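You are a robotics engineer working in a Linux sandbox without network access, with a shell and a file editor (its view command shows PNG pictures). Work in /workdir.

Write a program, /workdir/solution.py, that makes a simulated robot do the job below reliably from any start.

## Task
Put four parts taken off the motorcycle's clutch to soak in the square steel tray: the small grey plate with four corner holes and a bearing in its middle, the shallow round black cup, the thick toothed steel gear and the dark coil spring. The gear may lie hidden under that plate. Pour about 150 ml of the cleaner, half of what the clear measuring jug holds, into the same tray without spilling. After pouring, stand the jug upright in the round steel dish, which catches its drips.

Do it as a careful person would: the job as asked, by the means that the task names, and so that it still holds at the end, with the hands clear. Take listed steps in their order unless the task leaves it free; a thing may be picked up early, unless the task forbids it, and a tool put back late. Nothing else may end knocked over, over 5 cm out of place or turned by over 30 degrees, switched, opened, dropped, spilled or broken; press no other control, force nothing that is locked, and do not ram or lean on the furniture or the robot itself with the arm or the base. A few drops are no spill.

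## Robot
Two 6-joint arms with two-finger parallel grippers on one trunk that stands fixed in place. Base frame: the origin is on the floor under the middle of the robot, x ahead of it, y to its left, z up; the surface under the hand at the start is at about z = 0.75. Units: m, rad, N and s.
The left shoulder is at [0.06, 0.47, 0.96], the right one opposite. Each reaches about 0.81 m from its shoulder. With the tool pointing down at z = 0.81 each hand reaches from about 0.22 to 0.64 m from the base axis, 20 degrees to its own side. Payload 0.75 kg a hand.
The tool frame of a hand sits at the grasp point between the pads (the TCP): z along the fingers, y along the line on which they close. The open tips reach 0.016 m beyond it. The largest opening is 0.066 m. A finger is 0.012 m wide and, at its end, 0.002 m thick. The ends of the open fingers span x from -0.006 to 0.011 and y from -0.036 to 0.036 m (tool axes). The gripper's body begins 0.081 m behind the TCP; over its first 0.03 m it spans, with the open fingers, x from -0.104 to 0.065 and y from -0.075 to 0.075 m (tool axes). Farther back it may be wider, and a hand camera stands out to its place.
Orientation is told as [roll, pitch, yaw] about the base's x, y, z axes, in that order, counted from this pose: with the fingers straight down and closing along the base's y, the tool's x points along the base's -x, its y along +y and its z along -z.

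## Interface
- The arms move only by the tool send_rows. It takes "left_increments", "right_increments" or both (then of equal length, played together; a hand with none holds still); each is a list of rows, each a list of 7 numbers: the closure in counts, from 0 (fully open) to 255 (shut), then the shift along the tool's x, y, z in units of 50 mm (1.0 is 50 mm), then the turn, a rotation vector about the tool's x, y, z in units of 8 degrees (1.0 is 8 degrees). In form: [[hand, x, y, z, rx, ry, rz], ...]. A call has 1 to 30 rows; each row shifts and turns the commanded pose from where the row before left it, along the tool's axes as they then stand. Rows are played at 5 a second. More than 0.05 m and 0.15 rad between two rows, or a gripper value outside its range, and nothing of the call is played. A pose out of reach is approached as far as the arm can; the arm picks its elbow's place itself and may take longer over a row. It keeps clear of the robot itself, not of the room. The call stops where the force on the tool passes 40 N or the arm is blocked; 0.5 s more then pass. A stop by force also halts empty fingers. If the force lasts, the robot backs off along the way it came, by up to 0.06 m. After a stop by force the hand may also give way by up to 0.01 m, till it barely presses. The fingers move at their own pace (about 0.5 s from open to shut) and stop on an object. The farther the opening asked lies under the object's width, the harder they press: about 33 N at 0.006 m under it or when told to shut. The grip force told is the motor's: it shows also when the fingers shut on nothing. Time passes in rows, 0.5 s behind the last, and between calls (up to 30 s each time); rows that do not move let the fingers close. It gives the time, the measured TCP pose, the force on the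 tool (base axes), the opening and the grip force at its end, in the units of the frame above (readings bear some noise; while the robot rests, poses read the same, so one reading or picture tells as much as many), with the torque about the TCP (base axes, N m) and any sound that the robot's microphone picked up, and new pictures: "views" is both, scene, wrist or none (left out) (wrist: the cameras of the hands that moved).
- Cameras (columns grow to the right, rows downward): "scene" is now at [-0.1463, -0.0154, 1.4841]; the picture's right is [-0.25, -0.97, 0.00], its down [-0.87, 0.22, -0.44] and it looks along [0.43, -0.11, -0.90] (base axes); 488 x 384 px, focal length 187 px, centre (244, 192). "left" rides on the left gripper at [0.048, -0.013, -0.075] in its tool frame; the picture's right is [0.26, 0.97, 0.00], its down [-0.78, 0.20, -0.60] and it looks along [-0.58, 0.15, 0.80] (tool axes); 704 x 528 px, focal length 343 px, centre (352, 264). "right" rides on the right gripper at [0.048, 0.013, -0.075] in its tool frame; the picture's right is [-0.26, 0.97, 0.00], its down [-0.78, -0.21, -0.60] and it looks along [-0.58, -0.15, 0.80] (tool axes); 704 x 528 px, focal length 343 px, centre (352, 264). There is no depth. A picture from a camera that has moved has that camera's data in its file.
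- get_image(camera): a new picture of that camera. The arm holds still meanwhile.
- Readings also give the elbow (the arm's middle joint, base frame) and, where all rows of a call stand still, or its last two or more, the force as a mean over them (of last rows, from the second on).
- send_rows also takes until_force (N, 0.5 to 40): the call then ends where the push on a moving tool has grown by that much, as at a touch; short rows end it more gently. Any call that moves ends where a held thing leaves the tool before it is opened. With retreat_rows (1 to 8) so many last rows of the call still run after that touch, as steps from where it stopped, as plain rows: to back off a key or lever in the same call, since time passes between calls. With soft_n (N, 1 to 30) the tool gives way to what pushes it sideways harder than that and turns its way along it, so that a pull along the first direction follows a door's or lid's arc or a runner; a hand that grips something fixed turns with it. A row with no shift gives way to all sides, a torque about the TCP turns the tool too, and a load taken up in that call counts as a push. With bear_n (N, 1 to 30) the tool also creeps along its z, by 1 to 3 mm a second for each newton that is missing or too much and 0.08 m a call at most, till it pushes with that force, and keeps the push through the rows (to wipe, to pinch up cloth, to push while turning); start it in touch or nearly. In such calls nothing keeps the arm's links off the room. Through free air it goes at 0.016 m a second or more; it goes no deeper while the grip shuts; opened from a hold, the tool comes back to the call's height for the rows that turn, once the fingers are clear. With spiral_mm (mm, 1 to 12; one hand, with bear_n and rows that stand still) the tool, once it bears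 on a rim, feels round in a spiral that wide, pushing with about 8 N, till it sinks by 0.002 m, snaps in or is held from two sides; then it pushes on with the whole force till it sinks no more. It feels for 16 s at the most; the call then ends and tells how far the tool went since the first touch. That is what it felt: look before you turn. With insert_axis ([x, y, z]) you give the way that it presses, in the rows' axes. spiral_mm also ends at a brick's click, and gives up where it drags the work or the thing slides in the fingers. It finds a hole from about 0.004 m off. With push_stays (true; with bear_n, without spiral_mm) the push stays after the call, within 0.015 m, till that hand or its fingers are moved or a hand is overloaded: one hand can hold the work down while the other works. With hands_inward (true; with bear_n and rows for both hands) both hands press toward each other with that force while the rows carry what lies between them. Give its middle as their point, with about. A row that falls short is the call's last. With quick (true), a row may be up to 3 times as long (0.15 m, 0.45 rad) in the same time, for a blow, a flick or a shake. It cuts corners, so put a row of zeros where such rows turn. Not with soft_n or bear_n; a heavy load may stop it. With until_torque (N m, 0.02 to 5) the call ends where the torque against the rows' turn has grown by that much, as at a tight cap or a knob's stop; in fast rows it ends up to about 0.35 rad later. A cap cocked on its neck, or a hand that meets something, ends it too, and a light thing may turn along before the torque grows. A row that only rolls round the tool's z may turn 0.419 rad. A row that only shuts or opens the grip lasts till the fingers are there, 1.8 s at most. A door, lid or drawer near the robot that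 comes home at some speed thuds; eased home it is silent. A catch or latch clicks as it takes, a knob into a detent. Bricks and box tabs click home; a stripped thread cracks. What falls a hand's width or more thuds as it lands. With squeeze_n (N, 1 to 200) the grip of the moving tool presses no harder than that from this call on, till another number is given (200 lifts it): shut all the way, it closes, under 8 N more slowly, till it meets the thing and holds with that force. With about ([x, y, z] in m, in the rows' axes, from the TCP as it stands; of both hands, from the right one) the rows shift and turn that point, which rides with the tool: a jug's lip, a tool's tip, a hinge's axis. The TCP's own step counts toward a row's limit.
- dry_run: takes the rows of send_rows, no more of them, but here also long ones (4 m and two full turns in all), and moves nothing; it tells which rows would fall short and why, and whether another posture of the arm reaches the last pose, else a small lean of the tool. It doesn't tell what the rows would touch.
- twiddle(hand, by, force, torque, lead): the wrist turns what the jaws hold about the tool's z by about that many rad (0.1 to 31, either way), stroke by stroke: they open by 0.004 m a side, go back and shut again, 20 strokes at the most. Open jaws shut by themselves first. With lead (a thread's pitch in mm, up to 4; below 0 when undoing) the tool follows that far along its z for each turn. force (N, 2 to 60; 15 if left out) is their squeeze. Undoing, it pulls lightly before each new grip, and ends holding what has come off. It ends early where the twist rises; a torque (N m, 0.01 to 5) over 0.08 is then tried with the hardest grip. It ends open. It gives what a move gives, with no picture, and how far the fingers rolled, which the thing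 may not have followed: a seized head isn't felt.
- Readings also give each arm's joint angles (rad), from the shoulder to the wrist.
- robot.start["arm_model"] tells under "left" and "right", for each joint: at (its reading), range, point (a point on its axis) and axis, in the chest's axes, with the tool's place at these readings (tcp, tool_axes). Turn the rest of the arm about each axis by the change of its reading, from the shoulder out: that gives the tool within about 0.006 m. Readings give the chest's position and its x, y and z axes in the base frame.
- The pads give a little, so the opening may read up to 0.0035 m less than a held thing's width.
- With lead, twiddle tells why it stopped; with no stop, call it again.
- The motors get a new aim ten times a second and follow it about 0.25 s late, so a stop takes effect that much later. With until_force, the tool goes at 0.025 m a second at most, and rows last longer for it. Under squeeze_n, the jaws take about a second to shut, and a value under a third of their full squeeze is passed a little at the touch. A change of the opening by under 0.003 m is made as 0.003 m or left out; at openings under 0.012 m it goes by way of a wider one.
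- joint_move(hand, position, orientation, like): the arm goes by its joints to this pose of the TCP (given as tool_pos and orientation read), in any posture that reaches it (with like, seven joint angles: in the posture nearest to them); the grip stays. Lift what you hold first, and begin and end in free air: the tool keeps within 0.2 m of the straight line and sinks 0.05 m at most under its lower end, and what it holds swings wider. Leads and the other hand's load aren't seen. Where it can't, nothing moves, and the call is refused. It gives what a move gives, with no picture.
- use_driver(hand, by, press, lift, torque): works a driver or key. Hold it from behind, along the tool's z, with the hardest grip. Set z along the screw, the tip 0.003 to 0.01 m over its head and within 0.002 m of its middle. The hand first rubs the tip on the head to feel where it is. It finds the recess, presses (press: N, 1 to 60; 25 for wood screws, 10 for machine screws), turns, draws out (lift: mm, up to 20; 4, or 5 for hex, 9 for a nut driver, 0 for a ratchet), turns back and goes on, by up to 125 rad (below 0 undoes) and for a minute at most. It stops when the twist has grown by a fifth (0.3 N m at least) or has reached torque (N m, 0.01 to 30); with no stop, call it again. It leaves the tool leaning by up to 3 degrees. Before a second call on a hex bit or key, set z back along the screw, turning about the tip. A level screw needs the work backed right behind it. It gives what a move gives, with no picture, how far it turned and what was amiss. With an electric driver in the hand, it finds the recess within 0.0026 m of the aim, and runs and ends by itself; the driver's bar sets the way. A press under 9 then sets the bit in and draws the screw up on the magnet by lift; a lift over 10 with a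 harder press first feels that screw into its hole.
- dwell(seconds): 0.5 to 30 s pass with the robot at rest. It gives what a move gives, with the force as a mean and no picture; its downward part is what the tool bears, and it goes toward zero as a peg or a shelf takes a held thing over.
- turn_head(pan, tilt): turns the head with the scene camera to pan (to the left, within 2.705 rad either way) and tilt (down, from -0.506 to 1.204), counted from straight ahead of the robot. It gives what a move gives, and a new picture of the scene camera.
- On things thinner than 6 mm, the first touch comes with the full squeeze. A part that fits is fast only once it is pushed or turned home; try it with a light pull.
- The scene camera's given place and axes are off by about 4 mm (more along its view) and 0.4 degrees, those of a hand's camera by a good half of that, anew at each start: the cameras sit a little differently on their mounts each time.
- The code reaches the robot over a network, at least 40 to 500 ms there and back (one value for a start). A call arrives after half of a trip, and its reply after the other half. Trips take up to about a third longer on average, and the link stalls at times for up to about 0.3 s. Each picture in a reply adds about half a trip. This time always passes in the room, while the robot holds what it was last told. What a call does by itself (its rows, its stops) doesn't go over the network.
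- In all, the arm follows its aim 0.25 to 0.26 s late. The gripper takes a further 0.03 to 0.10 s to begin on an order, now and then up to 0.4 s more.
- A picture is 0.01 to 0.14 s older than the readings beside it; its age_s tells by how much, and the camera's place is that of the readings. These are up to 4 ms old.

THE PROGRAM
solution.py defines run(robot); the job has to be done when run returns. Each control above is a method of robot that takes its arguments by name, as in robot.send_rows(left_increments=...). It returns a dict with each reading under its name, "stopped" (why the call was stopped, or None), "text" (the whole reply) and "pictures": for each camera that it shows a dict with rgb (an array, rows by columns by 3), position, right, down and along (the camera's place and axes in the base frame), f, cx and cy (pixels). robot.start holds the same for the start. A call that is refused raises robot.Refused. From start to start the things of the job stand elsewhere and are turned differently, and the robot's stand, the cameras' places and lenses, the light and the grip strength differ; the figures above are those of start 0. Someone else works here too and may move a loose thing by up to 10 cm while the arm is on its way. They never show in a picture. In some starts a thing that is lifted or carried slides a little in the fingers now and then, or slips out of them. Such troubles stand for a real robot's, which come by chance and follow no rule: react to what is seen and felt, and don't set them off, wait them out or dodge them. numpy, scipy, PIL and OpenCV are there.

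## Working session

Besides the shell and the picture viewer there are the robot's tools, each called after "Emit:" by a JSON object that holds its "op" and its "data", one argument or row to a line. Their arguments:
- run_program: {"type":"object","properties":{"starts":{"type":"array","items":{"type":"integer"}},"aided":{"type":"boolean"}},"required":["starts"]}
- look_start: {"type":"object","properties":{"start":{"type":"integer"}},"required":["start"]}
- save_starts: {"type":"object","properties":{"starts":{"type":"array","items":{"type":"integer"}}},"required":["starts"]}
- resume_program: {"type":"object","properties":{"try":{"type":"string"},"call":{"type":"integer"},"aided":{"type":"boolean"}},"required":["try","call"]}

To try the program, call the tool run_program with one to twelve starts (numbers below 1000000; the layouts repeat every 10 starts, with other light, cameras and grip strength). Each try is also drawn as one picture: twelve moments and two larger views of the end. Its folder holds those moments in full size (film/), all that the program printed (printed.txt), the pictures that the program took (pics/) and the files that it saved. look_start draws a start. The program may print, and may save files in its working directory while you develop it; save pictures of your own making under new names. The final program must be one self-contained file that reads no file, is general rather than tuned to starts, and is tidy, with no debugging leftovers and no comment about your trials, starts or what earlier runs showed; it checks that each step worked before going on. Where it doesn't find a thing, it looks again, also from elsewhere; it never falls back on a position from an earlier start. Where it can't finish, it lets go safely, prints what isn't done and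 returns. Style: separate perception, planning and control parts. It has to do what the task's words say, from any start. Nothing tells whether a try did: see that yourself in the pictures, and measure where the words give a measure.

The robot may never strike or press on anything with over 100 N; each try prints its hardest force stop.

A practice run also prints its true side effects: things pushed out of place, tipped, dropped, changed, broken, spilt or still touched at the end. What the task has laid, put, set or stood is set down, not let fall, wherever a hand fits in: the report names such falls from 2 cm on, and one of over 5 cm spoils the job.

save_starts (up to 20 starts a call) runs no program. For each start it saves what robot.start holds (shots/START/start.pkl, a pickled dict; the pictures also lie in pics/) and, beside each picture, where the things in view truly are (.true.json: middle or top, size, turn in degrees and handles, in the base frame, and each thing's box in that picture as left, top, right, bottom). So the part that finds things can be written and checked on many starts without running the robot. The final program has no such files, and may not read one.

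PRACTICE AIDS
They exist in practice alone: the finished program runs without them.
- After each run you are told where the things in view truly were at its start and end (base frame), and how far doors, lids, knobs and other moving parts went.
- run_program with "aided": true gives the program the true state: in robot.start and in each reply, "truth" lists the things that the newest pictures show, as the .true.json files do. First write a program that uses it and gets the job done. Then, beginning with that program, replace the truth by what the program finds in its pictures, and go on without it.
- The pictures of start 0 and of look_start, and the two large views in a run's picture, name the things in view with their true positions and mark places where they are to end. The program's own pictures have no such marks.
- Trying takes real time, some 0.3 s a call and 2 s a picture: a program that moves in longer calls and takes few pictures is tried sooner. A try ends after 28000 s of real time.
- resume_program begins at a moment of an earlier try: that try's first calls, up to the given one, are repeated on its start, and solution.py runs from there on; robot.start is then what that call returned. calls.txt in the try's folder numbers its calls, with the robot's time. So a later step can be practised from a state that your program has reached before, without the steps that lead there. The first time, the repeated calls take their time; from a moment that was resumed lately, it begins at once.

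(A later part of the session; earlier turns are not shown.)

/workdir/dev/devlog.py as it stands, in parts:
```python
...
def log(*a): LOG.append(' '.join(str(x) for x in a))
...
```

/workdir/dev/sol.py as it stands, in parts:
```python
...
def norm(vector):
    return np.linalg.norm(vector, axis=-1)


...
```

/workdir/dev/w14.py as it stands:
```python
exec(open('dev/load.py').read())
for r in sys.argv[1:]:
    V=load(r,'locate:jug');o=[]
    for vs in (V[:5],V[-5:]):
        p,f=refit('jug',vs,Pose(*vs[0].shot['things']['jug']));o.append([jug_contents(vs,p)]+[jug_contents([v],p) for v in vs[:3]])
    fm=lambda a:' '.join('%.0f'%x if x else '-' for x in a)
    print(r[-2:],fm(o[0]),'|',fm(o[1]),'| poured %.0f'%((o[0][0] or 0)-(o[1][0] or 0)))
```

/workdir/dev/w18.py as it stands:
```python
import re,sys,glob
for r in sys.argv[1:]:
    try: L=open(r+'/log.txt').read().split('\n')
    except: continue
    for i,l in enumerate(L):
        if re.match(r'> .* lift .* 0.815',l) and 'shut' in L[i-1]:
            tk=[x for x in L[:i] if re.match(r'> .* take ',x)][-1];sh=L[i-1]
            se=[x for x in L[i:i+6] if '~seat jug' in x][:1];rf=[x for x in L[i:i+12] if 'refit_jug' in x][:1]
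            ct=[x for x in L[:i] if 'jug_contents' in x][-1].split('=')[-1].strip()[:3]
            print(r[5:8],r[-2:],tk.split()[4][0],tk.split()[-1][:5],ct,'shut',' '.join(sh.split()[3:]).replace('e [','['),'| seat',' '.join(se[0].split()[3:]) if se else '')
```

Emit:
{"op": "run_program", "data": {
  "starts": [72,76,73,77,78,79,85],
  "aided": true
}}

```text
start 72: the program ran to its end; ended at 1165 s after 449 calls; force stops 0; side effects: none; picture: runs/034_start72/film.png
truly, at the start (base frame, m): clutch lifter plate middle [0.582, 0.066, 0.774], turned -112.0 degrees; steel soaking tray middle [0.312, 0.25, 0.77], turned -4.0 degrees; oil spinner cup middle [0.535, 0.044, 0.76], turned -90.0 degrees; primary drive gear middle [0.589, 0.079, 0.76], turned -90.0 degrees; used clutch spring middle [0.522, 0.2, 0.759], turned -90.0 degrees; measuring jug middle [0.288, -0.021, 0.822], turned 101.0 degrees; steel bolt dish middle [0.513, -0.224, 0.766], turned 91.0 degrees; blue plastic scraper middle [0.324, -0.244, 0.761], turned 85.0 degrees; wire brush middle [0.215, -0.27, 0.77], turned 88.0 degrees; black side panel middle [0.603, 0.051, 0.762], turned -90.0 degrees; clutch flange bolt middle [0.617, 0.034, 0.757], turned 75.0 degrees; small washer middle [0.633, -0.225, 0.751], turned -90.0 degrees; clutch flange bolt middle [0.633, 0.045, 0.757], turned 64.0 degrees; clutch flange bolt middle [0.636, 0.057, 0.757], turned 61.0 degrees; clutch flange bolt middle [0.636, 0.071, 0.758], turned 56.0 degrees; steel socket middle [0.631, 0.122, 0.764], turned -163.0 degrees
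truly, at the end (base frame, m): clutch lifter plate middle [0.282, 0.214, 0.76], turned 153.0 degrees; steel soaking tray middle [0.312, 0.25, 0.77], turned -4.0 degrees; oil spinner cup middle [0.352, 0.269, 0.761], turned -74.0 degrees; primary drive gear middle [0.275, 0.278, 0.761], turned -57.0 degrees; measuring jug middle [0.514, -0.235, 0.826], turned -82.0 degrees; steel bolt dish middle [0.513, -0.224, 0.766], turned 91.0 degrees; blue plastic scraper middle [0.324, -0.244, 0.761], turned 85.0 degrees; wire brush middle [0.215, -0.27, 0.77], turned 88.0 degrees; low round stool middle [0.515, 0.553, 0.833], turned -90.0 degrees; new friction plate middle [0.465, -0.498, 0.76], turned -57.0 degrees; new friction plate middle [0.465, -0.497, 0.757], turned -68.0 degrees; new friction plate middle [0.465, -0.496, 0.754], turned -79.0 degrees; new friction plate middle [0.465, -0.495, 0.751], turned -90.0 degrees; oily grey rag middle [0.24, -0.55, 0.758], its own corners [[0.301, -0.473, 0.751], [0.336, -0.562, 0.751], [0.211, -0.656, 0.751], [0.151, -0.539, 0.749]], 72% lying open
Done.

start 76: the program ran to its end; ended at 936 s after 412 calls; force stops 0; side effects: none; picture: runs/034_start76/film.png
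truly, at the start (base frame, m): clutch lifter plate middle [0.632, 0.066, 0.774], turned -112.0 degrees; steel soaking tray middle [0.328, 0.212, 0.77], turned 63.0 degrees; oil spinner cup middle [0.585, 0.044, 0.76], turned -90.0 degrees; primary drive gear middle [0.639, 0.079, 0.76], turned -90.0 degrees; used clutch spring middle [0.572, 0.2, 0.759], turned -90.0 degrees; measuring jug middle [0.389, -0.1, 0.822], turned -90.0 degrees; steel bolt dish middle [0.524, -0.3, 0.766], turned 16.0 degrees; wire brush middle [0.265, -0.27, 0.77], turned 88.0 degrees; blue plastic scraper middle [0.374, -0.244, 0.761], turned 85.0 degrees
truly, at the end (base frame, m): clutch lifter plate middle [0.373, 0.225, 0.76], turned -49.0 degrees; steel soaking tray middle [0.328, 0.212, 0.77], turned 63.0 degrees; oil spinner cup middle [0.284, 0.197, 0.761], turned 120.0 degrees; measuring jug middle [0.518, -0.31, 0.826], turned -121.0 degrees; steel bolt dish middle [0.524, -0.3, 0.766], turned 16.0 degrees; blue plastic scraper middle [0.374, -0.244, 0.761], turned 85.0 degrees; wire brush middle [0.265, -0.27, 0.77], turned 88.0 degrees; oily grey rag middle [0.29, -0.55, 0.758], its own corners [[0.351, -0.473, 0.751], [0.385, -0.562, 0.751], [0.261, -0.656, 0.751], [0.201, -0.539, 0.749]], 72% lying open; low round stool middle [0.566, 0.553, 0.833], turned -90.0 degrees; new friction plate middle [0.515, -0.498, 0.76], turned -57.0 degrees; new friction plate middle [0.515, -0.497, 0.757], turned -68.0 degrees; new friction plate middle [0.515, -0.496, 0.754], turned -79.0 degrees; new friction plate middle [0.515, -0.495, 0.751], turned -90.0 degrees
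soak plate: the fingers missed the plate
Done.

start 73: the program ran to its end; ended at 775 s after 327 calls; force stops 0; side effects: none; picture: runs/034_start73/film.png
truly, at the start (base frame, m): clutch lifter plate middle [0.632, 0.066, 0.774], turned -112.0 degrees; steel soaking tray middle [0.34, 0.181, 0.77], turned -103.0 degrees; oil spinner cup middle [0.585, 0.044, 0.76], turned -90.0 degrees; primary drive gear middle [0.639, 0.079, 0.76], turned -90.0 degrees; used clutch spring middle [0.572, 0.2, 0.759], turned -90.0 degrees; measuring jug middle [0.389, -0.1, 0.822], turned -90.0 degrees; steel bolt dish middle [0.54, -0.17, 0.766], turned -90.0 degrees; wire brush middle [0.265, -0.27, 0.77], turned 88.0 degrees; blue plastic scraper middle [0.374, -0.244, 0.761], turned 85.0 degrees; black side panel middle [0.653, 0.051, 0.762], turned -90.0 degrees; clutch flange bolt middle [0.667, 0.034, 0.757], turned 75.0 degrees; clutch flange bolt middle [0.683, 0.045, 0.757], turned 64.0 degrees; clutch flange bolt middle [0.686, 0.057, 0.757], turned 61.0 degrees; clutch flange bolt middle [0.686, 0.071, 0.758], turned 56.0 degrees; small washer middle [0.683, -0.225, 0.751], turned -90.0 degrees
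truly, at the end (base frame, m): clutch lifter plate middle [0.384, 0.206, 0.76], turned -68.0 degrees; steel soaking tray middle [0.34, 0.181, 0.77], turned -103.0 degrees; oil spinner cup middle [0.356, 0.144, 0.761], turned -159.0 degrees; primary drive gear middle [0.295, 0.171, 0.761], turned 134.0 degrees; measuring jug middle [0.543, -0.185, 0.826], turned -80.0 degrees; steel bolt dish middle [0.54, -0.17, 0.766], turned -90.0 degrees; blue plastic scraper middle [0.374, -0.244, 0.761], turned 85.0 degrees; wire brush middle [0.265, -0.27, 0.77], turned 88.0 degrees; oily grey rag middle [0.29, -0.55, 0.758], its own corners [[0.351, -0.473, 0.751], [0.385, -0.562, 0.751], [0.261, -0.656, 0.751], [0.201, -0.539, 0.749]], 72% lying open; low round stool middle [0.566, 0.553, 0.833], turned -90.0 degrees; new friction plate middle [0.515, -0.498, 0.76], turned -57.0 degrees; new friction plate middle [0.515, -0.497, 0.757], turned -68.0 degrees; new friction plate middle [0.515, -0.496, 0.754], turned -79.0 degrees; new friction plate middle [0.515, -0.495, 0.751], turned -90.0 degrees
Done.

start 77: the program ran to its end; ended at 715 s after 335 calls; force stops 0; side effects: none; picture: runs/034_start77/film.png
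truly, at the start (base frame, m): clutch lifter plate middle [0.632, 0.066, 0.774], turned -112.0 degrees; steel soaking tray middle [0.381, 0.102, 0.77], turned 5.0 degrees; oil spinner cup middle [0.585, 0.044, 0.76], turned -90.0 degrees; primary drive gear middle [0.639, 0.079, 0.76], turned -90.0 degrees; used clutch spring middle [0.572, 0.2, 0.759], turned -90.0 degrees; measuring jug middle [0.389, -0.1, 0.822], turned -90.0 degrees; steel bolt dish middle [0.564, -0.308, 0.766], turned -176.0 degrees; wire brush middle [0.265, -0.27, 0.77], turned 88.0 degrees; blue plastic scraper middle [0.374, -0.244, 0.761], turned 85.0 degrees; socket extension bar middle [0.644, 0.253, 0.763], turned -90.0 degrees; black side panel middle [0.653, 0.051, 0.762], turned -90.0 degrees; steel socket middle [0.681, 0.122, 0.764], turned -163.0 degrees
truly, at the end (base frame, m): clutch lifter plate middle [0.415, 0.147, 0.76], turned -37.0 degrees; steel soaking tray middle [0.381, 0.102, 0.77], turned 4.0 degrees; oil spinner cup middle [0.356, 0.059, 0.761], turned 158.0 degrees; primary drive gear middle [0.424, 0.078, 0.761], turned -80.0 degrees; measuring jug middle [0.559, -0.317, 0.826], turned -125.0 degrees; steel bolt dish middle [0.564, -0.308, 0.766], turned -176.0 degrees; blue plastic scraper middle [0.374, -0.244, 0.761], turned 85.0 degrees; wire brush middle [0.265, -0.27, 0.77], turned 88.0 degrees; low round stool middle [0.565, 0.553, 0.833], turned -90.0 degrees; oily grey rag middle [0.29, -0.55, 0.758], its own corners [[0.351, -0.473, 0.751], [0.386, -0.562, 0.751], [0.261, -0.656, 0.751], [0.201, -0.539, 0.749]], 72% lying open; new friction plate middle [0.515, -0.498, 0.76], turned -57.0 degrees; new friction plate middle [0.515, -0.497, 0.757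], turned -68.0 degrees; new friction plate middle [0.515, -0.496, 0.754], turned -79.0 degrees; new friction plate middle [0.515, -0.495, 0.751], turned -90.0 degrees
Done.

start 78: the program ran to its end; ended at 795 s after 361 calls; force stops 0; side effects: none; picture: runs/034_start78/film.png
truly, at the start (base frame, m): clutch lifter plate middle [0.582, 0.066, 0.774], turned -112.0 degrees; steel soaking tray middle [0.324, 0.11, 0.77], turned -84.0 degrees; oil spinner cup middle [0.535, 0.044, 0.76], turned -90.0 degrees; primary drive gear middle [0.589, 0.079, 0.76], turned -90.0 degrees; used clutch spring middle [0.522, 0.2, 0.759], turned -90.0 degrees; measuring jug middle [0.339, -0.1, 0.822], turned -90.0 degrees; steel bolt dish middle [0.521, -0.173, 0.766], turned 180.0 degrees; blue plastic scraper middle [0.324, -0.244, 0.761], turned 85.0 degrees; wire brush middle [0.215, -0.27, 0.77], turned 88.0 degrees; black side panel middle [0.603, 0.051, 0.762], turned -90.0 degrees; clutch flange bolt middle [0.617, 0.034, 0.757], turned 75.0 degrees; small washer middle [0.633, -0.225, 0.751], turned -90.0 degrees; socket extension bar middle [0.594, 0.253, 0.763], turned -90.0 degrees; clutch flange bolt middle [0.633, 0.045, 0.757], turned 64.0 degrees; steel socket middle [0.631, 0.122, 0.764], turned -163.0 degrees; clutch flange bolt middle [0.636, 0.057, 0.757], turned 61.0 degrees
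truly, at the end (base frame, m): clutch lifter plate middle [0.368, 0.085, 0.76], turned -132.0 degrees; steel soaking tray middle [0.324, 0.11, 0.77], turned -84.0 degrees; oil spinner cup middle [0.287, 0.082, 0.761], turned 135.0 degrees; primary drive gear middle [0.34, 0.152, 0.761], turned -148.0 degrees; measuring jug middle [0.519, -0.184, 0.826], turned -92.0 degrees; steel bolt dish middle [0.521, -0.173, 0.766], turned 180.0 degrees; blue plastic scraper middle [0.324, -0.244, 0.761], turned 85.0 degrees; wire brush middle [0.215, -0.27, 0.77], turned 88.0 degrees; low round stool middle [0.515, 0.553, 0.833], turned -90.0 degrees; new friction plate middle [0.465, -0.498, 0.76], turned -57.0 degrees; new friction plate middle [0.465, -0.497, 0.757], turned -68.0 degrees; new friction plate middle [0.465, -0.496, 0.754], turned -79.0 degrees; new friction plate middle [0.465, -0.495, 0.751], turned -90.0 degrees; oily grey rag middle [0.24, -0.55, 0.758], its own corners [[0.301, -0.473, 0.751], [0.336, -0.562, 0.751], [0.211, -0.656, 0.751], [0.151, -0.539, 0.749]], 72% lying open
soak plate: the plate has left the hand
Done.

start 79: the program ran to its end; ended at 792 s after 363 calls; force stops 0; side effects: none; picture: runs/034_start79/film.png
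truly, at the start (base frame, m): clutch lifter plate middle [0.582, 0.066, 0.774], turned -112.0 degrees; steel soaking tray middle [0.29, 0.216, 0.77], turned -169.0 degrees; oil spinner cup middle [0.535, 0.044, 0.76], turned -90.0 degrees; primary drive gear middle [0.589, 0.079, 0.76], turned -90.0 degrees; used clutch spring middle [0.522, 0.2, 0.759], turned -90.0 degrees; measuring jug middle [0.339, -0.1, 0.822], turned -90.0 degrees; steel bolt dish middle [0.518, -0.242, 0.766], turned 85.0 degrees; blue plastic scraper middle [0.324, -0.244, 0.761], turned 85.0 degrees; wire brush middle [0.215, -0.27, 0.77], turned 88.0 degrees; socket extension bar middle [0.594, 0.253, 0.763], turned -90.0 degrees; black side panel middle [0.603, 0.051, 0.762], turned -90.0 degrees; steel socket middle [0.631, 0.122, 0.764], turned -163.0 degrees; clutch flange bolt middle [0.617, 0.034, 0.757], turned 75.0 degrees; short steel bar middle [0.656, 0.206, 0.755], turned -90.0 degrees; clutch flange bolt middle [0.636, 0.071, 0.758], turned 56.0 degrees; clutch flange bolt middle [0.636, 0.057, 0.757], turned 61.0 degrees
truly, at the end (base frame, m): clutch lifter plate middle [0.318, 0.249, 0.76], turned -26.0 degrees; steel soaking tray middle [0.29, 0.216, 0.77], turned -169.0 degrees; oil spinner cup middle [0.258, 0.186, 0.761], turned 144.0 degrees; primary drive gear middle [0.339, 0.19, 0.761], turned -90.0 degrees; measuring jug middle [0.52, -0.251, 0.826], turned -92.0 degrees; steel bolt dish middle [0.518, -0.242, 0.766], turned 85.0 degrees; blue plastic scraper middle [0.324, -0.244, 0.761], turned 85.0 degrees; wire brush middle [0.215, -0.27, 0.77], turned 88.0 degrees; low round stool middle [0.515, 0.553, 0.833], turned -90.0 degrees; new friction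 plate middle [0.465, -0.498, 0.76], turned -57.0 degrees; new friction plate middle [0.465, -0.497, 0.757], turned -68.0 degrees; new friction plate middle [0.465, -0.496, 0.754], turned -79.0 degrees; new friction plate middle [0.465, -0.495, 0.751], turned -90.0 degrees; oily grey rag middle [0.24, -0.55, 0.758], its own corners [[0.301, -0.473, 0.751], [0.336, -0.562, 0.751], [0.211, -0.656, 0.751], [0.151, -0.539, 0.749]], 72% lying open
Done.

start 85: the program ran to its end; ended at 1113 s after 495 calls; force stops 0; side effects: none; picture: runs/034_start85/film.png
truly, at the start (base frame, m): clutch lifter plate middle [0.582, 0.066, 0.774], turned -112.0 degrees; steel soaking tray middle [0.321, 0.247, 0.77], turned 104.0 degrees; oil spinner cup middle [0.535, 0.044, 0.76], turned -90.0 degrees; used clutch spring middle [0.522, 0.2, 0.759], turned -90.0 degrees; measuring jug middle [0.281, 0.029, 0.822], turned 144.0 degrees; steel bolt dish middle [0.486, -0.257, 0.766], turned 138.0 degrees; wire brush middle [0.215, -0.27, 0.77], turned 88.0 degrees; blue plastic scraper middle [0.324, -0.244, 0.761], turned 85.0 degrees; low round stool middle [0.515, 0.553, 0.833], turned -90.0 degrees; small nut middle [0.554, 0.393, 0.752], turned -80.0 degrees; socket extension bar middle [0.594, 0.253, 0.763], turned -90.0 degrees; black side panel middle [0.603, 0.051, 0.762], turned -90.0 degrees; short steel bar middle [0.656, 0.206, 0.755], turned -90.0 degrees; clutch flange bolt middle [0.617, 0.034, 0.757], turned 75.0 degrees; small washer middle [0.633, -0.225, 0.751], turned -90.0 degrees; clutch flange bolt middle [0.633, 0.045, 0.757], turned 64.0 degrees
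truly, at the end (base frame, m): clutch lifter plate middle [0.348, 0.284, 0.76], turned -92.0 degrees; steel soaking tray middle [0.321, 0.247, 0.77], turned 104.0 degrees; oil spinner cup middle [0.293, 0.221, 0.761], turned 141.0 degrees; primary drive gear middle [0.358, 0.206, 0.761], turned -133.0 degrees; measuring jug middle [0.486, -0.266, 0.826], turned -90.0 degrees; steel bolt dish middle [0.486, -0.257, 0.766], turned 138.0 degrees; blue plastic scraper middle [0.324, -0.244, 0.761], turned 85.0 degrees; low round stool middle [0.515, 0.553, 0.833], turned -90.0 degrees; wire brush middle [0.215, -0.27, 0.77], turned 88.0 degrees; new friction plate middle [0.465, -0.498, 0.76], turned -57.0 degrees; new friction plate middle [0.465, -0.497, 0.757], turned -68.0 degrees; new friction plate middle [0.465, -0.496, 0.754], turned -79.0 degrees; new friction plate middle [0.465, -0.495, 0.751], turned -90.0 degrees; oily grey rag middle [0.24, -0.55, 0.758], its own corners [[0.301, -0.473, 0.751], [0.336, -0.562, 0.751], [0.211, -0.656, 0.751], [0.151, -0.539, 0.749]], 72% lying open; socket extension bar middle [0.594, 0.253, 0.763], turned -90.0 degrees
soak plate: the plate has left the hand
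Done.
```

```bash
cd /workdir; for r in 78 85 76; do echo == $r; sed -n '/take .* Plan/,/soak cup/p' runs/034_start$r/log.txt | sed '/soak cup/q' | grep -vE 'unmoved|^> .*(watch|locate)|plan_place' | cut -c1-170 | head -24; done; grep -h maxrss runs/034*/log.txt | tr '\n' ' '; python dev/w18.py runs/034_*; timeout 400 python dev/w14.py runs/034_*
```

```text
== 78
> 42 120s take left Plan(0.33 [0.581 0.064 0.793] h-17 l0.46)
   glide 50 left err [ 2.7 -1.4  6.2] [-0.3 -0.6 -0.3] w0.0510
   shut 54 left e [-0.3 -0.3 -2.5] w0.0306 F 32.8
> 54 144s lift left 0.804
   ~seat plate 55 [21.  8. 45.] t 0 w0.0000
   STOP 55 stopped in row 10 (left hand): the held thing left the tool; the commanded pose is now the measured one
> 56 152s soak plate
   63 sightings plate V18+3 1.000 = [0.5832 0.0673 0.7678] y17 t0.0 f0.49; [0.5869 0.0635 0.7589] y17 t0.0 f0.29  
   69 sightings plate V21+3 1.000 = [0.5832 0.0673 0.768 ] y17 t0.0 f0.50; [0.586  0.0665 0.7597] y19 t0.0 f0.24  
   69 sightings cup V21+3 1.000 = [0.5334 0.0421 0.7527] y0 t0.0 f0.39  
   69 plan_pick plate = Plan(0.38 [0.584 0.067 0.793] h-13 l0.46)  
> 69 175s take left Plan(0.38 [0.584 0.067 0.793] h-13 l0.46)
   glide 77 left err [-1.4  1.5 -3. ] [0.2 0.2 0.3] w0.0508
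   shut 81 left e [ 0.5 -0.3  0.5] w0.0296 F 33.1
> 81 200s lift left 0.804
   ~seat plate 82 [ 7.  3. 17.] t 1 w0.0296
   glide 82 left err [-1.2  1.  -3.6] [ 0.5  0.5 -0.1] w0.0296
> 82 202s carry left Plan(0.92 )
> 87 217s set_down left [0.368  0.0836 0.7787] y154 t153.6
   glide 88 left err [-1.5  0.7 -1.6] [-0.1 -0.2 -0.3] w0.0296
   glide 91 left err [-0.9 -0.7  0.3] [ 0.   0.3 -0.3] w0.0296
   glide 93 left err [0.4 2.  0.4] [ 0.4 -0.3 -0.2] w0.0506
   100 sightings plate V26+3 1.000 = [0.3667 0.0833 0.7542] y3 t0.0 f0.47; [0.3638 0.0863 0.7596] y3 t0.0 f0.29  
> 100 242s soak cup
== 85
> 42 114s take left Plan(0.38 [0.582 0.069 0.793] h-12 l0.42)
   glide 48 left err [ 0.3 -0.2  2.5] [ 0.   0.  -0.1] w0.0510
   shut 51 left e [ 0.7 -0.5 -0.2] w0.0302 F 31.5
> 51 133s lift left 0.804
   ~seat plate 52 [ 7. -4. 18.] t 0 w0.0302
   glide 52 left err [ 0.5  0.7 -2.1] [ 0.3 -0.   0.3] w0.0302
> 52 136s carry left Plan(0.98 )
   ~seat plate 53 [  3. -24.  59.] t 0 w0.0000
   STOP 53 stopped in row 8 (left hand): the held thing left the tool; the commanded pose is now the measured one
> 54 143s soak plate
   61 sightings plate V18+3 1.000 = [0.5629 0.0865 0.7677] y17 t0.0 f0.47; [0.5671 0.0825 0.7588] y17 t0.0 f0.27  
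   67 sightings plate V21+3 1.000 = [0.5628 0.0868 0.768 ] y17 t0.0 f0.52  
   67 sightings cup V21+3 1.000 = [0.5349 0.0465 0.7518] y0 t0.0 f0.32  
   67 plan_pick plate = Plan(0.59 [0.564 0.087 0.792] h12 l0.38)  
> 67 164s take left Plan(0.59 [0.564 0.087 0.792] h12 l0.38)
   glide 77 left err [ 0.2 -0.2 -0.2] [0.  0.  0.1] w0.0510
   shut 78 left e [ 0.9  0.3 -1.3] w0.0308 F 32.1
> 78 187s lift left 0.804
   ~seat plate 79 [ 9. -4. 15.] t 1 w0.0308
   glide 79 left err [-1.8  2.6 -5.5] [ 0.5  0.4 -0. ] w0.0308
> 81 192s carry left Plan(0.99 )
> 86 210s set_down left [0.3468 0.2854 0.7784] y-141 t158.2
   glide 87 left err [-0.3 -0.8 -1. ] [-0.2  0.1 -0.1] w0.0308
   glide 88 left err [ 0.8  0.8 -0.2] [0.1 0.2 0. ] w0.0308
== 76
> 42 118s take left Plan(0.09 [0.629 0.068 0.792] h-27 l0.70)
   glide 48 left err [ 1.5 -0.4  2.1] [-0.3 -0.5  0.2] w0.0510
   ~FREE clutch lifter plate @51-52 [0.632, 0.066, 0.774] -> [0.618, 0.072, 0.774] y -119.0 t 0 [[0.64, 0.07, 0.8], [0.34, -0.37, 1.11]]
   shut 52 left e [ 3.1 -1.9  7.4] w0.0000 F 25.3
   glide 54 left err [-0.4  1.2 -1.8] [ 0.1 -0.1  0.2] w0.0510
> 55 146s soak plate
   62 sightings plate V18+3 1.000 = [0.6165 0.074  0.767 ] y17 t0.0 f0.47  
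   62 sightings cup V18+3 1.000 =   
   62 plan_pick plate = Plan(0.12 [0.616 0.075 0.792] h-53 l0.62)  
> 62 160s take left Plan(0.12 [0.616 0.075 0.792] h-53 l0.62)
   glide 68 left err [-1.4  0.7 -1.8] [ 0.2  0.3 -0.2] w0.0510
   shut 71 left e [0.9 0.6 0.1] w0.0296 F 32.7
> 71 178s lift left 0.804
   ~seat plate 72 [ 7. -0. 16.] t 1 w0.0296
   glide 72 left err [-0.4  2.2 -4.7] [0.7 0.2 0. ] w0.0296
> 73 180s carry left Plan(0.70 )
   ~seat plate 77 [10. -2. 16.] t 2 w0.0296
> 79 199s set_down left [0.3703 0.2258 0.7789] y-161 t144.5
   glide 80 left err [-0.3  1.1 -2.2] [0.  0.2 0.3] w0.0296
   glide 83 left err [ 0.6  0.2 -0.3] [ 0.1 -0.1 -0. ] w0.0296
   glide 85 left err [ 0.2 -1.  -0.1] [-0.5 -0.3  0.1] w0.0506
   92 sightings plate V23+3 1.000 = [0.3713 0.2256 0.7535] y86 t0.0 f0.44; [0.3689 0.2232 0.7597] y87 t0.0 f0.26  
> 92 220s soak cup
maxrss 435 cpu 98.696953579 maxrss 437 cpu 74.186873276 maxrss 439 cpu 81.647374105 maxrss 435 cpu 73.438762075 maxrss 435 cpu 76.694927934 maxrss 437 cpu 73.901202718 maxrss 440 cpu 101.878495371 034 72 l l1.44 296 shut [-0.4 -0.7 -1.1] w0.0102 F 26.0 | seat [-54. -71. -9.] t 8 w0.0084
034 72 r l1.44 167 shut [-0.2 1. 1. ] w0.0093 F 26.0 | seat [-55. 71. 3.] t 4 w0.0084
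034 73 r l1.57 298 shut [ 0.2 -1.1 0.1] w0.0089 F 27.1 | seat [-47. 69. -5.] t 4 w0.0085
034 76 r l1.57 296 shut [0.2 1.6 2.3] w0.0122 F 33.1 | seat [-46. 71. -6.] t 6 w0.0082
034 77 r l1.44 300 shut [ 1.5 0.1 -0. ] w0.0095 F 33.1 | seat [-46. 71. -12.] t 8 w0.0080
034 78 r l1.31 314 shut [ 1.6 0.4 -0.2] w0.0098 F 32.9 | seat [-49. 70. 1.] t 10 w0.0085
034 79 r l1.57 306 shut [ 0.5 -0.7 -0.6] w0.0092 F 33.2 | seat [-58. 72. -15.] t 4 w0.0087
034 85 l l1.44 297 shut [-0.8 -1.4 0.5] w0.0090 F 31.5 | seat [-51. 70. -3.] t 5 w0.0087
034 85 r l1.44 149 shut [0.1 0.7 0. ] w0.0092 F 32.0 | seat [-48. 70. -5.] t 4 w0.0087
72 312 314 298 312 | 149 145 150 152 | poured 162
73 299 301 301 290 | 161 155 164 162 | poured 138
76 297 300 289 291 | 159 157 157 161 | poured 138
77 301 303 298 303 | 148 153 151 137 | poured 152
78 315 316 317 314 | 160 157 156 162 | poured 155
79 311 318 312 306 | 154 156 154 149 | poured 157
85 298 298 298 299 | 150 154 160 147 | poured 148
```

```bash
cd /workdir; cat > dev/w24.py <<'E'
import re,sys,numpy as np
rows=[]
for r in sys.argv[1:]:
    try: L=open(r+'/log.txt').read().split('\n')
    except: continue
    for i,l in enumerate(L):
        m=re.match(r'\s+shut (\d+) (\w+) e \[(.*?)\] w([\d.]+)',l)
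        if not m: continue
        g=[x for x in L[:i] if ' glide ' in x][-1];mg=re.match(r'\s+glide (\d+) \w+ err \[(.*?)\]',g)
        tk=[x for x in L[:i] if re.match(r'> .* take ',x)][-1];nm=[x for x in L[:i] if re.match(r'> .* (soak|bring_jug) ',x)][-1].split()[-1]
        a,b=np.array(mg[2].split(),float),np.array(m[3].split(),float)
        rows.append((nm,int(m[1])-int(mg[1])-1,np.linalg.norm(a),np.linalg.norm(b),a,b,r[5:],tk.split()[-1]))
for n in range(4):
    s=[x for x in rows if x[1]==n]
    if s: print(n,len(s),'before',np.percentile([x[2] for x in s],[50,90,100]).round(1),'after',np.percentile([x[3] for x in s],[50,90,100]).round(1))
for x in rows:
    if x[3]>2.4 and x[0] not in('tray','dish'): print(x[6],x[0],x[1],x[7],x[4],x[5])
E
python dev/w24.py runs/028_* runs/029_* runs/030_* runs/034_*
```

```text
0 64 before [1.  1.5 1.6] after [1.6 3.5 4.9]
1 28 before [2.4 4.2 5.5] after [1.2 2.  2.7]
2 27 before [2.6 4.6 5.8] after [1.8 3.2 4.5]
3 27 before [3.6 5.9 6.9] after [2.5 4.2 8.2]
028_start48 plate 2 l0.46) [-1.1  1.7 -2. ] [ 0.6 -0.8  2.9]
028_start51 plate 3 l0.50) [-1.8  4.  -2.7] [-2.2  1.1  0.3]
028_start56 spring 3 l0.10) [-1.6  1.9 -1.5] [-1.  -0.1 -3.6]
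028_start57 gear 2 l0.70) [ 1.7 -1.8  1.1] [ 2.7 -0.4  1.3]
028_start58 spring 2 l0.10) [-3.1  1.4 -3.1] [ 2.4 -0.7  2.8]
029_start63 spring 3 l0.10) [0.2 0.4 2.9] [ 2.3 -1.5  0. ]
029_start64 plate 3 l0.66) [ 0.   0.8 -2.4] [-2.5  0.3 -2.9]
030_start70 cup 3 l0.70) [-1.3  0.9 -2.1] [-1.3  1.5 -3.6]
030_start71 cup 3 l0.42) [-0.5  1.9 -2.7] [-1.1 -0.  -3.5]
030_start72 cup 3 l0.46) [ 1.8 -2.3  3.3] [-1.6 -2.7 -0.4]
034_start72 plate 3 l0.50) [-0.4  1.5 -0.9] [-1.9  1.1 -1.7]
034_start76 plate 3 l0.70) [ 1.5 -0.4  2.1] [ 3.1 -1.9  7.4]
034_start76 spring 3 l0.10) [-2.   1.3 -4. ] [-1.7  0.5 -1.8]
034_start78 plate 3 l0.46) [ 2.7 -1.4  6.2] [-0.3 -0.3 -2.5]
034_start78 cup 3 l0.42) [-2.7  4.4 -3. ] [-0.2 -2.2  5. ]
034_start79 spring 3 l0.10) [-3.6  0.7 -3.3] [ 2.5 -1.7  3.2]
034_start85 gear 2 l0.38) [-1.1  1.  -2.3] [ 2.  -1.2  3.8]
```

```bash
cd /workdir; cat dev/pl; dev/pl runs/034_*; cat dev/w14.py
```

```text
#!/bin/bash
for d in "$@"; do echo -n "${d##*start}: "; grep -E "jug_contents|tipped|slid|pour_portion|hand_over|turn_jug" $d/log.txt | sed -E 's/.*jug_contents.*= *([0-9]+|None).*/\1/; s/.*tipped.* t([0-9.]+) true ([0-9.a-zA-Z]+).*/[t\1]/; s/.*slid.*= *(\w+).*/slid:\1/; s/.*pour_portion.*/P/; s/.*hand_over.*/HAND/; s/.*turn_jug.*/TURN/' | tr '\n' ' '; echo; done
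72: 311 TURN 296 299 281 293 299 P [t65.0] 197 198 slid:False P [t68.1] 134 140 TURN 147 167 145 139 
73: 298 292 293 292 P [t64.9] 226 229 slid:False P [t69.8] 150 151 160 
76: 296 296 290 291 P [t64.7] 202 203 slid:False P [t67.8] 201 203 slid:True P [t64.7] 191 194 slid:False P [t67.3] 168 170 slid:False P [t68.8] 148 149 150 
77: 300 298 296 299 P [t64.4] 222 213 216 slid:False P [t68.9] 146 144 142 
78: 314 296 295 293 P [t64.8] 211 212 slid:False P [t68.5] 156 153 152 
79: 306 297 296 289 P [t64.6] 263 275 261 slid:True P [t64.7] 196 195 slid:False P [t67.8] 152 152 144 
85: 297 298 312 307 P [t64.6] None 244 258 236 None slid:False P [t70.1] 152 153 TURN 142 156 TURN 149 145 142 
exec(open('dev/load.py').read())
for r in sys.argv[1:]:
    V=load(r,'locate:jug');o=[]
    for vs in (V[:5],V[-5:]):
        p,f=refit('jug',vs,Pose(*vs[0].shot['things']['jug']));o.append([jug_contents(vs,p)]+[jug_contents([v],p) for v in vs[:3]])
    fm=lambda a:' '.join('%.0f'%x if x else '-' for x in a)
    print(r[-2:],fm(o[0]),'|',fm(o[1]),'| poured %.0f'%((o[0][0] or 0)-(o[1][0] or 0)))
```

```bash
cd /workdir; for r in 85 72; do echo == $r; sed -n '/stand_jug/,$p' runs/034_start$r/log.txt | grep -E '^> .*(take|carry|turn_jug|return_jug|set_down)|sightings jug|plan_rim|FREE|refit_jug' | cut -c1-175; done; timeout 400 python dev/w4.py 5 2 | cut -c1-260
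```

```text
== 85
> 357 800s return_jug left
> 357 800s carry left Plan(0.10 [0.218 0.025 0.948] h-97 l1.61)
   367 refit_jug V101+3 [0.287  0.0218 0.8133] y-10 t1.2 = [0.2862 0.0218 0.813 ] y-11 t1.6 f0.30  
> 369 835s set_down left [0.2178 0.0265 0.8818] y173 t87.1
   403 sightings jug V110+5 1.000 = [0.2944 0.0191 0.7507] y-13 t0.0 f0.41  
> 404 906s turn_jug 
   404 plan_rim_grip 2.793 = Plan(0.73 [0.307 0.074 0.882] h179 l0.31)  
   404 plan_rim_grip 2.793 = Plan(0.29 [0.256 0.061 0.882] h30 l0.31)  
> 404 906s take left Plan(0.73 [0.307 0.074 0.882] h179 l0.31)
> 415 936s carry left Plan(0.83 ) 0.240
   434 sightings jug V116+5 1.000 = [0.2964 0.021  0.7503] y160 t0.0 f0.43  
> 435 988s take right Plan(0.80 [0.371 0.006 0.881] h71 l1.44)
   459 refit_jug V122+3 [0.2993 0.0108 0.8122] y160 t4.4 = [0.2996 0.0142 0.8131] y158 t3.2 f0.34  
> 460 1034s carry right Plan(0.94 [ 0.499 -0.328  0.947] h3 l1.49)
   474 refit_jug V126+3 [ 0.4843 -0.2558  0.809 ] y90 t1.2 = [ 0.4859 -0.259   0.8088] y89 t1.8 f0.39  
> 476 1072s set_down right [ 0.4964 -0.3258  0.8831] y-88 t94.1
   492 sightings jug V129+5 1.000 = [ 0.4859 -0.2484  0.7535] y89 t0.0 f0.40  
   492 refit_jug V129+5 [ 0.4859 -0.2484  0.7535] y89 t0.0 = [ 0.4865 -0.2501  0.7532] y89 t0.6 f0.31  
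== 72
> 339 896s return_jug left
> 339 896s carry left Plan(0.36 [ 0.368 -0.035  0.945] h-84 l1.62)
   348 refit_jug V94+3 [ 0.2951 -0.0351  0.8101] y-170 t0.6 = [ 0.2944 -0.036   0.8095] y-167 t0.2 f0.33  
> 350 925s set_down left [ 0.3668 -0.0338  0.8799] y6 t87.1
   ~FREE measuring jug @353-354 [0.299, -0.036, 0.822] -> [0.316, -0.023, 0.834] y 29.0 t 12 [[0.34, 0.02, 0.92], [0.35, -0.37, 1.1]]
   ~FREE measuring jug @354-355 [0.316, -0.023, 0.834] -> [0.328, -0.021, 0.822] y 26.0 t 0 [[0.35, 0.02, 0.94], [0.35, -0.37, 1.1]]
   378 sightings jug V103+5 1.000 = [ 0.3238 -0.0297  0.7494] y-153 t0.0 f0.40  
   388 sightings jug V108+5 1.000 = [ 0.3232 -0.03    0.7495] y-155 t0.0 f0.43  
> 389 1008s take right Plan(0.62 [0.388 0.011 0.881] h116 l1.44)
   414 refit_jug V114+3 [ 0.335  -0.0365  0.8105] y-154 t5.5 = [ 0.3334 -0.0326  0.8107] y-155 t5.2 f0.32  
> 415 1067s carry right Plan(0.91 [ 0.539 -0.301  0.946] h11 l1.50)
   429 refit_jug V118+3 [ 0.5187 -0.2298  0.8103] y100 t0.5 = [ 0.5129 -0.2295  0.8105] y98 t3.8 f0.32  
> 431 1114s set_down right [ 0.5369 -0.3017  0.884 ] y-79 t90.9
   446 sightings jug V121+5 1.000 = [ 0.5177 -0.2246  0.7543] y100 t0.0 f0.41  
   446 refit_jug V121+5 [ 0.5177 -0.2246  0.7543] y100 t0.0 = [ 0.5189 -0.2252  0.7541] y98 t0.5 f0.33  
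5 pour L [0.39 0.   0.   0.   0.   0.   0.   0.31 0.76 0.89 0.77 0.4  0.07 0.   0.   0.   0.45 0.63] R [0. 0. 0. 0. 0. 0. 0. 0. 0. 0. 0. 0. 0. 0. 0. 0. 0. 0.] 5s
 turn to 340.0 ['Plan(0.99 [0.327 0.065 0.881] h-126 l0.07)', 'Plan(0.99 [ 0.26  -0.027  0.881] h54 l0.07)'] 0s
 grip Plan(0.76 [0.226 0.055 0.881] h-125 l1.44) -1 ['0.90 y80 off0 M0.80 wrist[0.11 0.11 0.96]']
 stand R [0.26 0.35 0.34 0.25 0.   0.   0.1  0.52 0.68 0.61 0.35 0.04 0.   0.   0.   0.   0.   0.  ] 7s
 set Plan(0.24 [0.218 0.008 0.947] h-89 l1.51) [0.2935 0.0189 0.815 ] y0 t0.0 0s
 regrip Plan(0.67 [0.218 0.03  0.881] h89 l1.44) -1 ['0.95 y-60 off0 M0.00 wrist[ 0.28 -0.28  0.96]']
2 pour L [0.31 0.   0.   0.   0.   0.   0.   0.   0.31 0.75 0.77 0.38 0.02 0.   0.   0.   0.45 0.59] R [0. 0. 0. 0. 0. 0. 0. 0. 0. 0. 0. 0. 0. 0. 0. 0. 0. 0.] 5s
 turn to 200.0 ['Plan(0.86 [ 0.235 -0.047  0.881] h-67 l0.31)', 'Plan(0.97 [ 0.345 -0.055  0.881] h161 l0.07)'] 0s
 grip Plan(0.92 [ 0.366 -0.021  0.881] h-71 l1.44) 1 ['0.97 y160 off0 M1.00 wrist[0.54 0.37 0.96]']
 stand R [0.34 0.6  0.64 0.44 0.   0.   0.03 0.43 0.41 0.35 0.35 0.29 0.   0.   0.   0.   0.   0.  ] 3s
 set Plan(0.36 [ 0.368 -0.034  0.947] h-81 l1.51) [ 0.291  -0.0362  0.815 ] y-170 t0.0 0s
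 regrip Plan(0.78 [ 0.364 -0.012  0.881] h101 l1.44) -1 ['0.92 y100 off0 M0.00 wrist[ 0.34 -0.33  0.96]']
```

```bash
cd /workdir; grep -A12 '> 350 925s' runs/034_start72/log.txt | cut -c1-200; sed -n 349,358p runs/034_start72/calls.txt; for r in runs/034_*; do echo $r; grep -A9 -E '> .* set_down .* t(8|9)[0-9]\.' $r/log.txt | grep -E 'glide|FREE' | cut -c1-150; done
```

```text
> 350 925s set_down left [ 0.3668 -0.0338  0.8799] y6 t87.1
   glide 351 left err [-0.6 -0.2 -0.2] [ 0.1  0.  -0. ] w0.0072
   glide 352 left err [ 0.8 -0.7  2.5] [-0.6  0.1  0.1] w0.0072
   ~FREE measuring jug @353-354 [0.299, -0.036, 0.822] -> [0.316, -0.023, 0.834] y 29.0 t 12 [[0.34, 0.02, 0.92], [0.35, -0.37, 1.1]]
   glide 354 left err [ -2.6   1.4 -11.2] [ 0.6  0.4 -0.2] w0.0303
> 354 934s locate tray
   ~FREE measuring jug @354-355 [0.316, -0.023, 0.834] -> [0.328, -0.021, 0.822] y 26.0 t 0 [[0.35, 0.02, 0.94], [0.35, -0.37, 1.1]]
   361 sightings tray V97+3 1.000 = [0.3223 0.2469 0.7492] y86 t0.0 f0.58; [0.3505 0.2448 0.7491] y86 t0.0 f0.37  
> 361 947s locate dish
   368 sightings dish V100+3 1.000 = [ 0.5178 -0.2283  0.7504] y0 t0.0 f0.54  
> 368 963s locate jug
   378 sightings jug V103+5 1.000 = [ 0.3238 -0.0297  0.7494] y-153 t0.0 f0.40  
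   388 sightings jug V108+5 1.000 = [ 0.3232 -0.03    0.7495] y-155 t0.0 f0.43  
349 923.4 s send_rows
350 925.0 s send_rows
351 926.7 s send_rows
352 928.8 s send_rows
353 930.6 s send_rows
354 934.5 s send_rows
355 936.2 s send_rows
356 940.6 s send_rows
357 941.0 s get_image
358 944.0 s send_rows
runs/034_start72
   glide 351 left err [-0.6 -0.2 -0.2] [ 0.1  0.  -0. ] w0.0072
   glide 352 left err [ 0.8 -0.7  2.5] [-0.6  0.1  0.1] w0.0072
   ~FREE measuring jug @353-354 [0.299, -0.036, 0.822] -> [0.316, -0.023, 0.834] y 29.0 t 12 [[0.34, 0.02, 0.92], [0.35, -0.37, 1.1]]
   glide 354 left err [ -2.6   1.4 -11.2] [ 0.6  0.4 -0.2] w0.0303
   ~FREE measuring jug @354-355 [0.316, -0.023, 0.834] -> [0.328, -0.021, 0.822] y 26.0 t 0 [[0.35, 0.02, 0.94], [0.35, -0.37, 1.1]]
   glide 432 right err [0.4 0.6 1.1] [ 0.2  0.  -0.1] w0.0081
   glide 433 right err [-0.1  0.4  2.6] [ 0.7 -0.7  0.3] w0.0081
   glide 435 right err [ 0.1  0.4 -0.6] [ 0.1  0.2 -0.1] w0.0303
runs/034_start73
   glide 312 right err [ 0.6  0.5 -0.1] [-0.4 -0.1 -0. ] w0.0081
   glide 313 right err [0.7 0.5 2. ] [ 0.2 -0.4  0. ] w0.0081
   glide 315 right err [-1.1  0.2 -4.2] [-0.2  0.5  0.1] w0.0300
runs/034_start76
   glide 397 right err [ 0.2  0.1 -0.2] [ 0.4 -0.   0.3] w0.0059
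   glide 398 right err [1.1 0.5 2.7] [ 0.1 -0.3  0. ] w0.0059
   glide 400 right err [-3.8 -3.  -1.3] [ 0.1 -0.3 -0.2] w0.0298
runs/034_start77
   glide 319 right err [-0.4  1.  -1. ] [0.2 0.1 0. ] w0.0076
   glide 320 right err [0.4 1.6 2.9] [ 0.1 -0.4  0.3] w0.0076
   glide 322 right err [-1.  -1.1 -3.4] [-0.2  0.3 -0.2] w0.0304
runs/034_start78
   glide 344 right err [-0.1 -1.4 -0.4] [ 0.1 -0.4 -0.2] w0.0068
   glide 345 right err [0.2 1.4 2.6] [ 0.2 -0.2  0.3] w0.0068
   glide 347 right err [ 0.3  4.2 -1.8] [ 0.6 -0.1  0.8] w0.0308
runs/034_start79
   glide 348 right err [ 0.3 -0.2  0. ] [-0.3  0.1 -0. ] w0.0073
   glide 349 right err [0.8 0.1 3.4] [ 0.6 -0.8 -0.1] w0.0073
   glide 351 right err [ 2.  -1.8  0.6] [ 0.  -0.5 -0.2] w0.0305
runs/034_start85
   glide 370 left err [-2.9  1.2  0.3] [ 0.2 -0.5 -0.7] w0.0073
   glide 372 left err [-0.  -0.4  2.2] [-0.2 -0.  -0. ] w0.0073
   glide 374 left err [ 0.8 -0.4 -7.7] [0.8 1.2 0.5] w0.0305
   glide 477 right err [ 0.3 -1.   0.2] [-0.2 -0.2 -0.1] w0.0087
   glide 478 right err [ 0.9 -0.3  3. ] [ 0.3 -0.5 -0.4] w0.0087
   glide 480 right err [-0.4  0.3 -0.4] [ 0.4  0.2 -0.6] w0.0305
```

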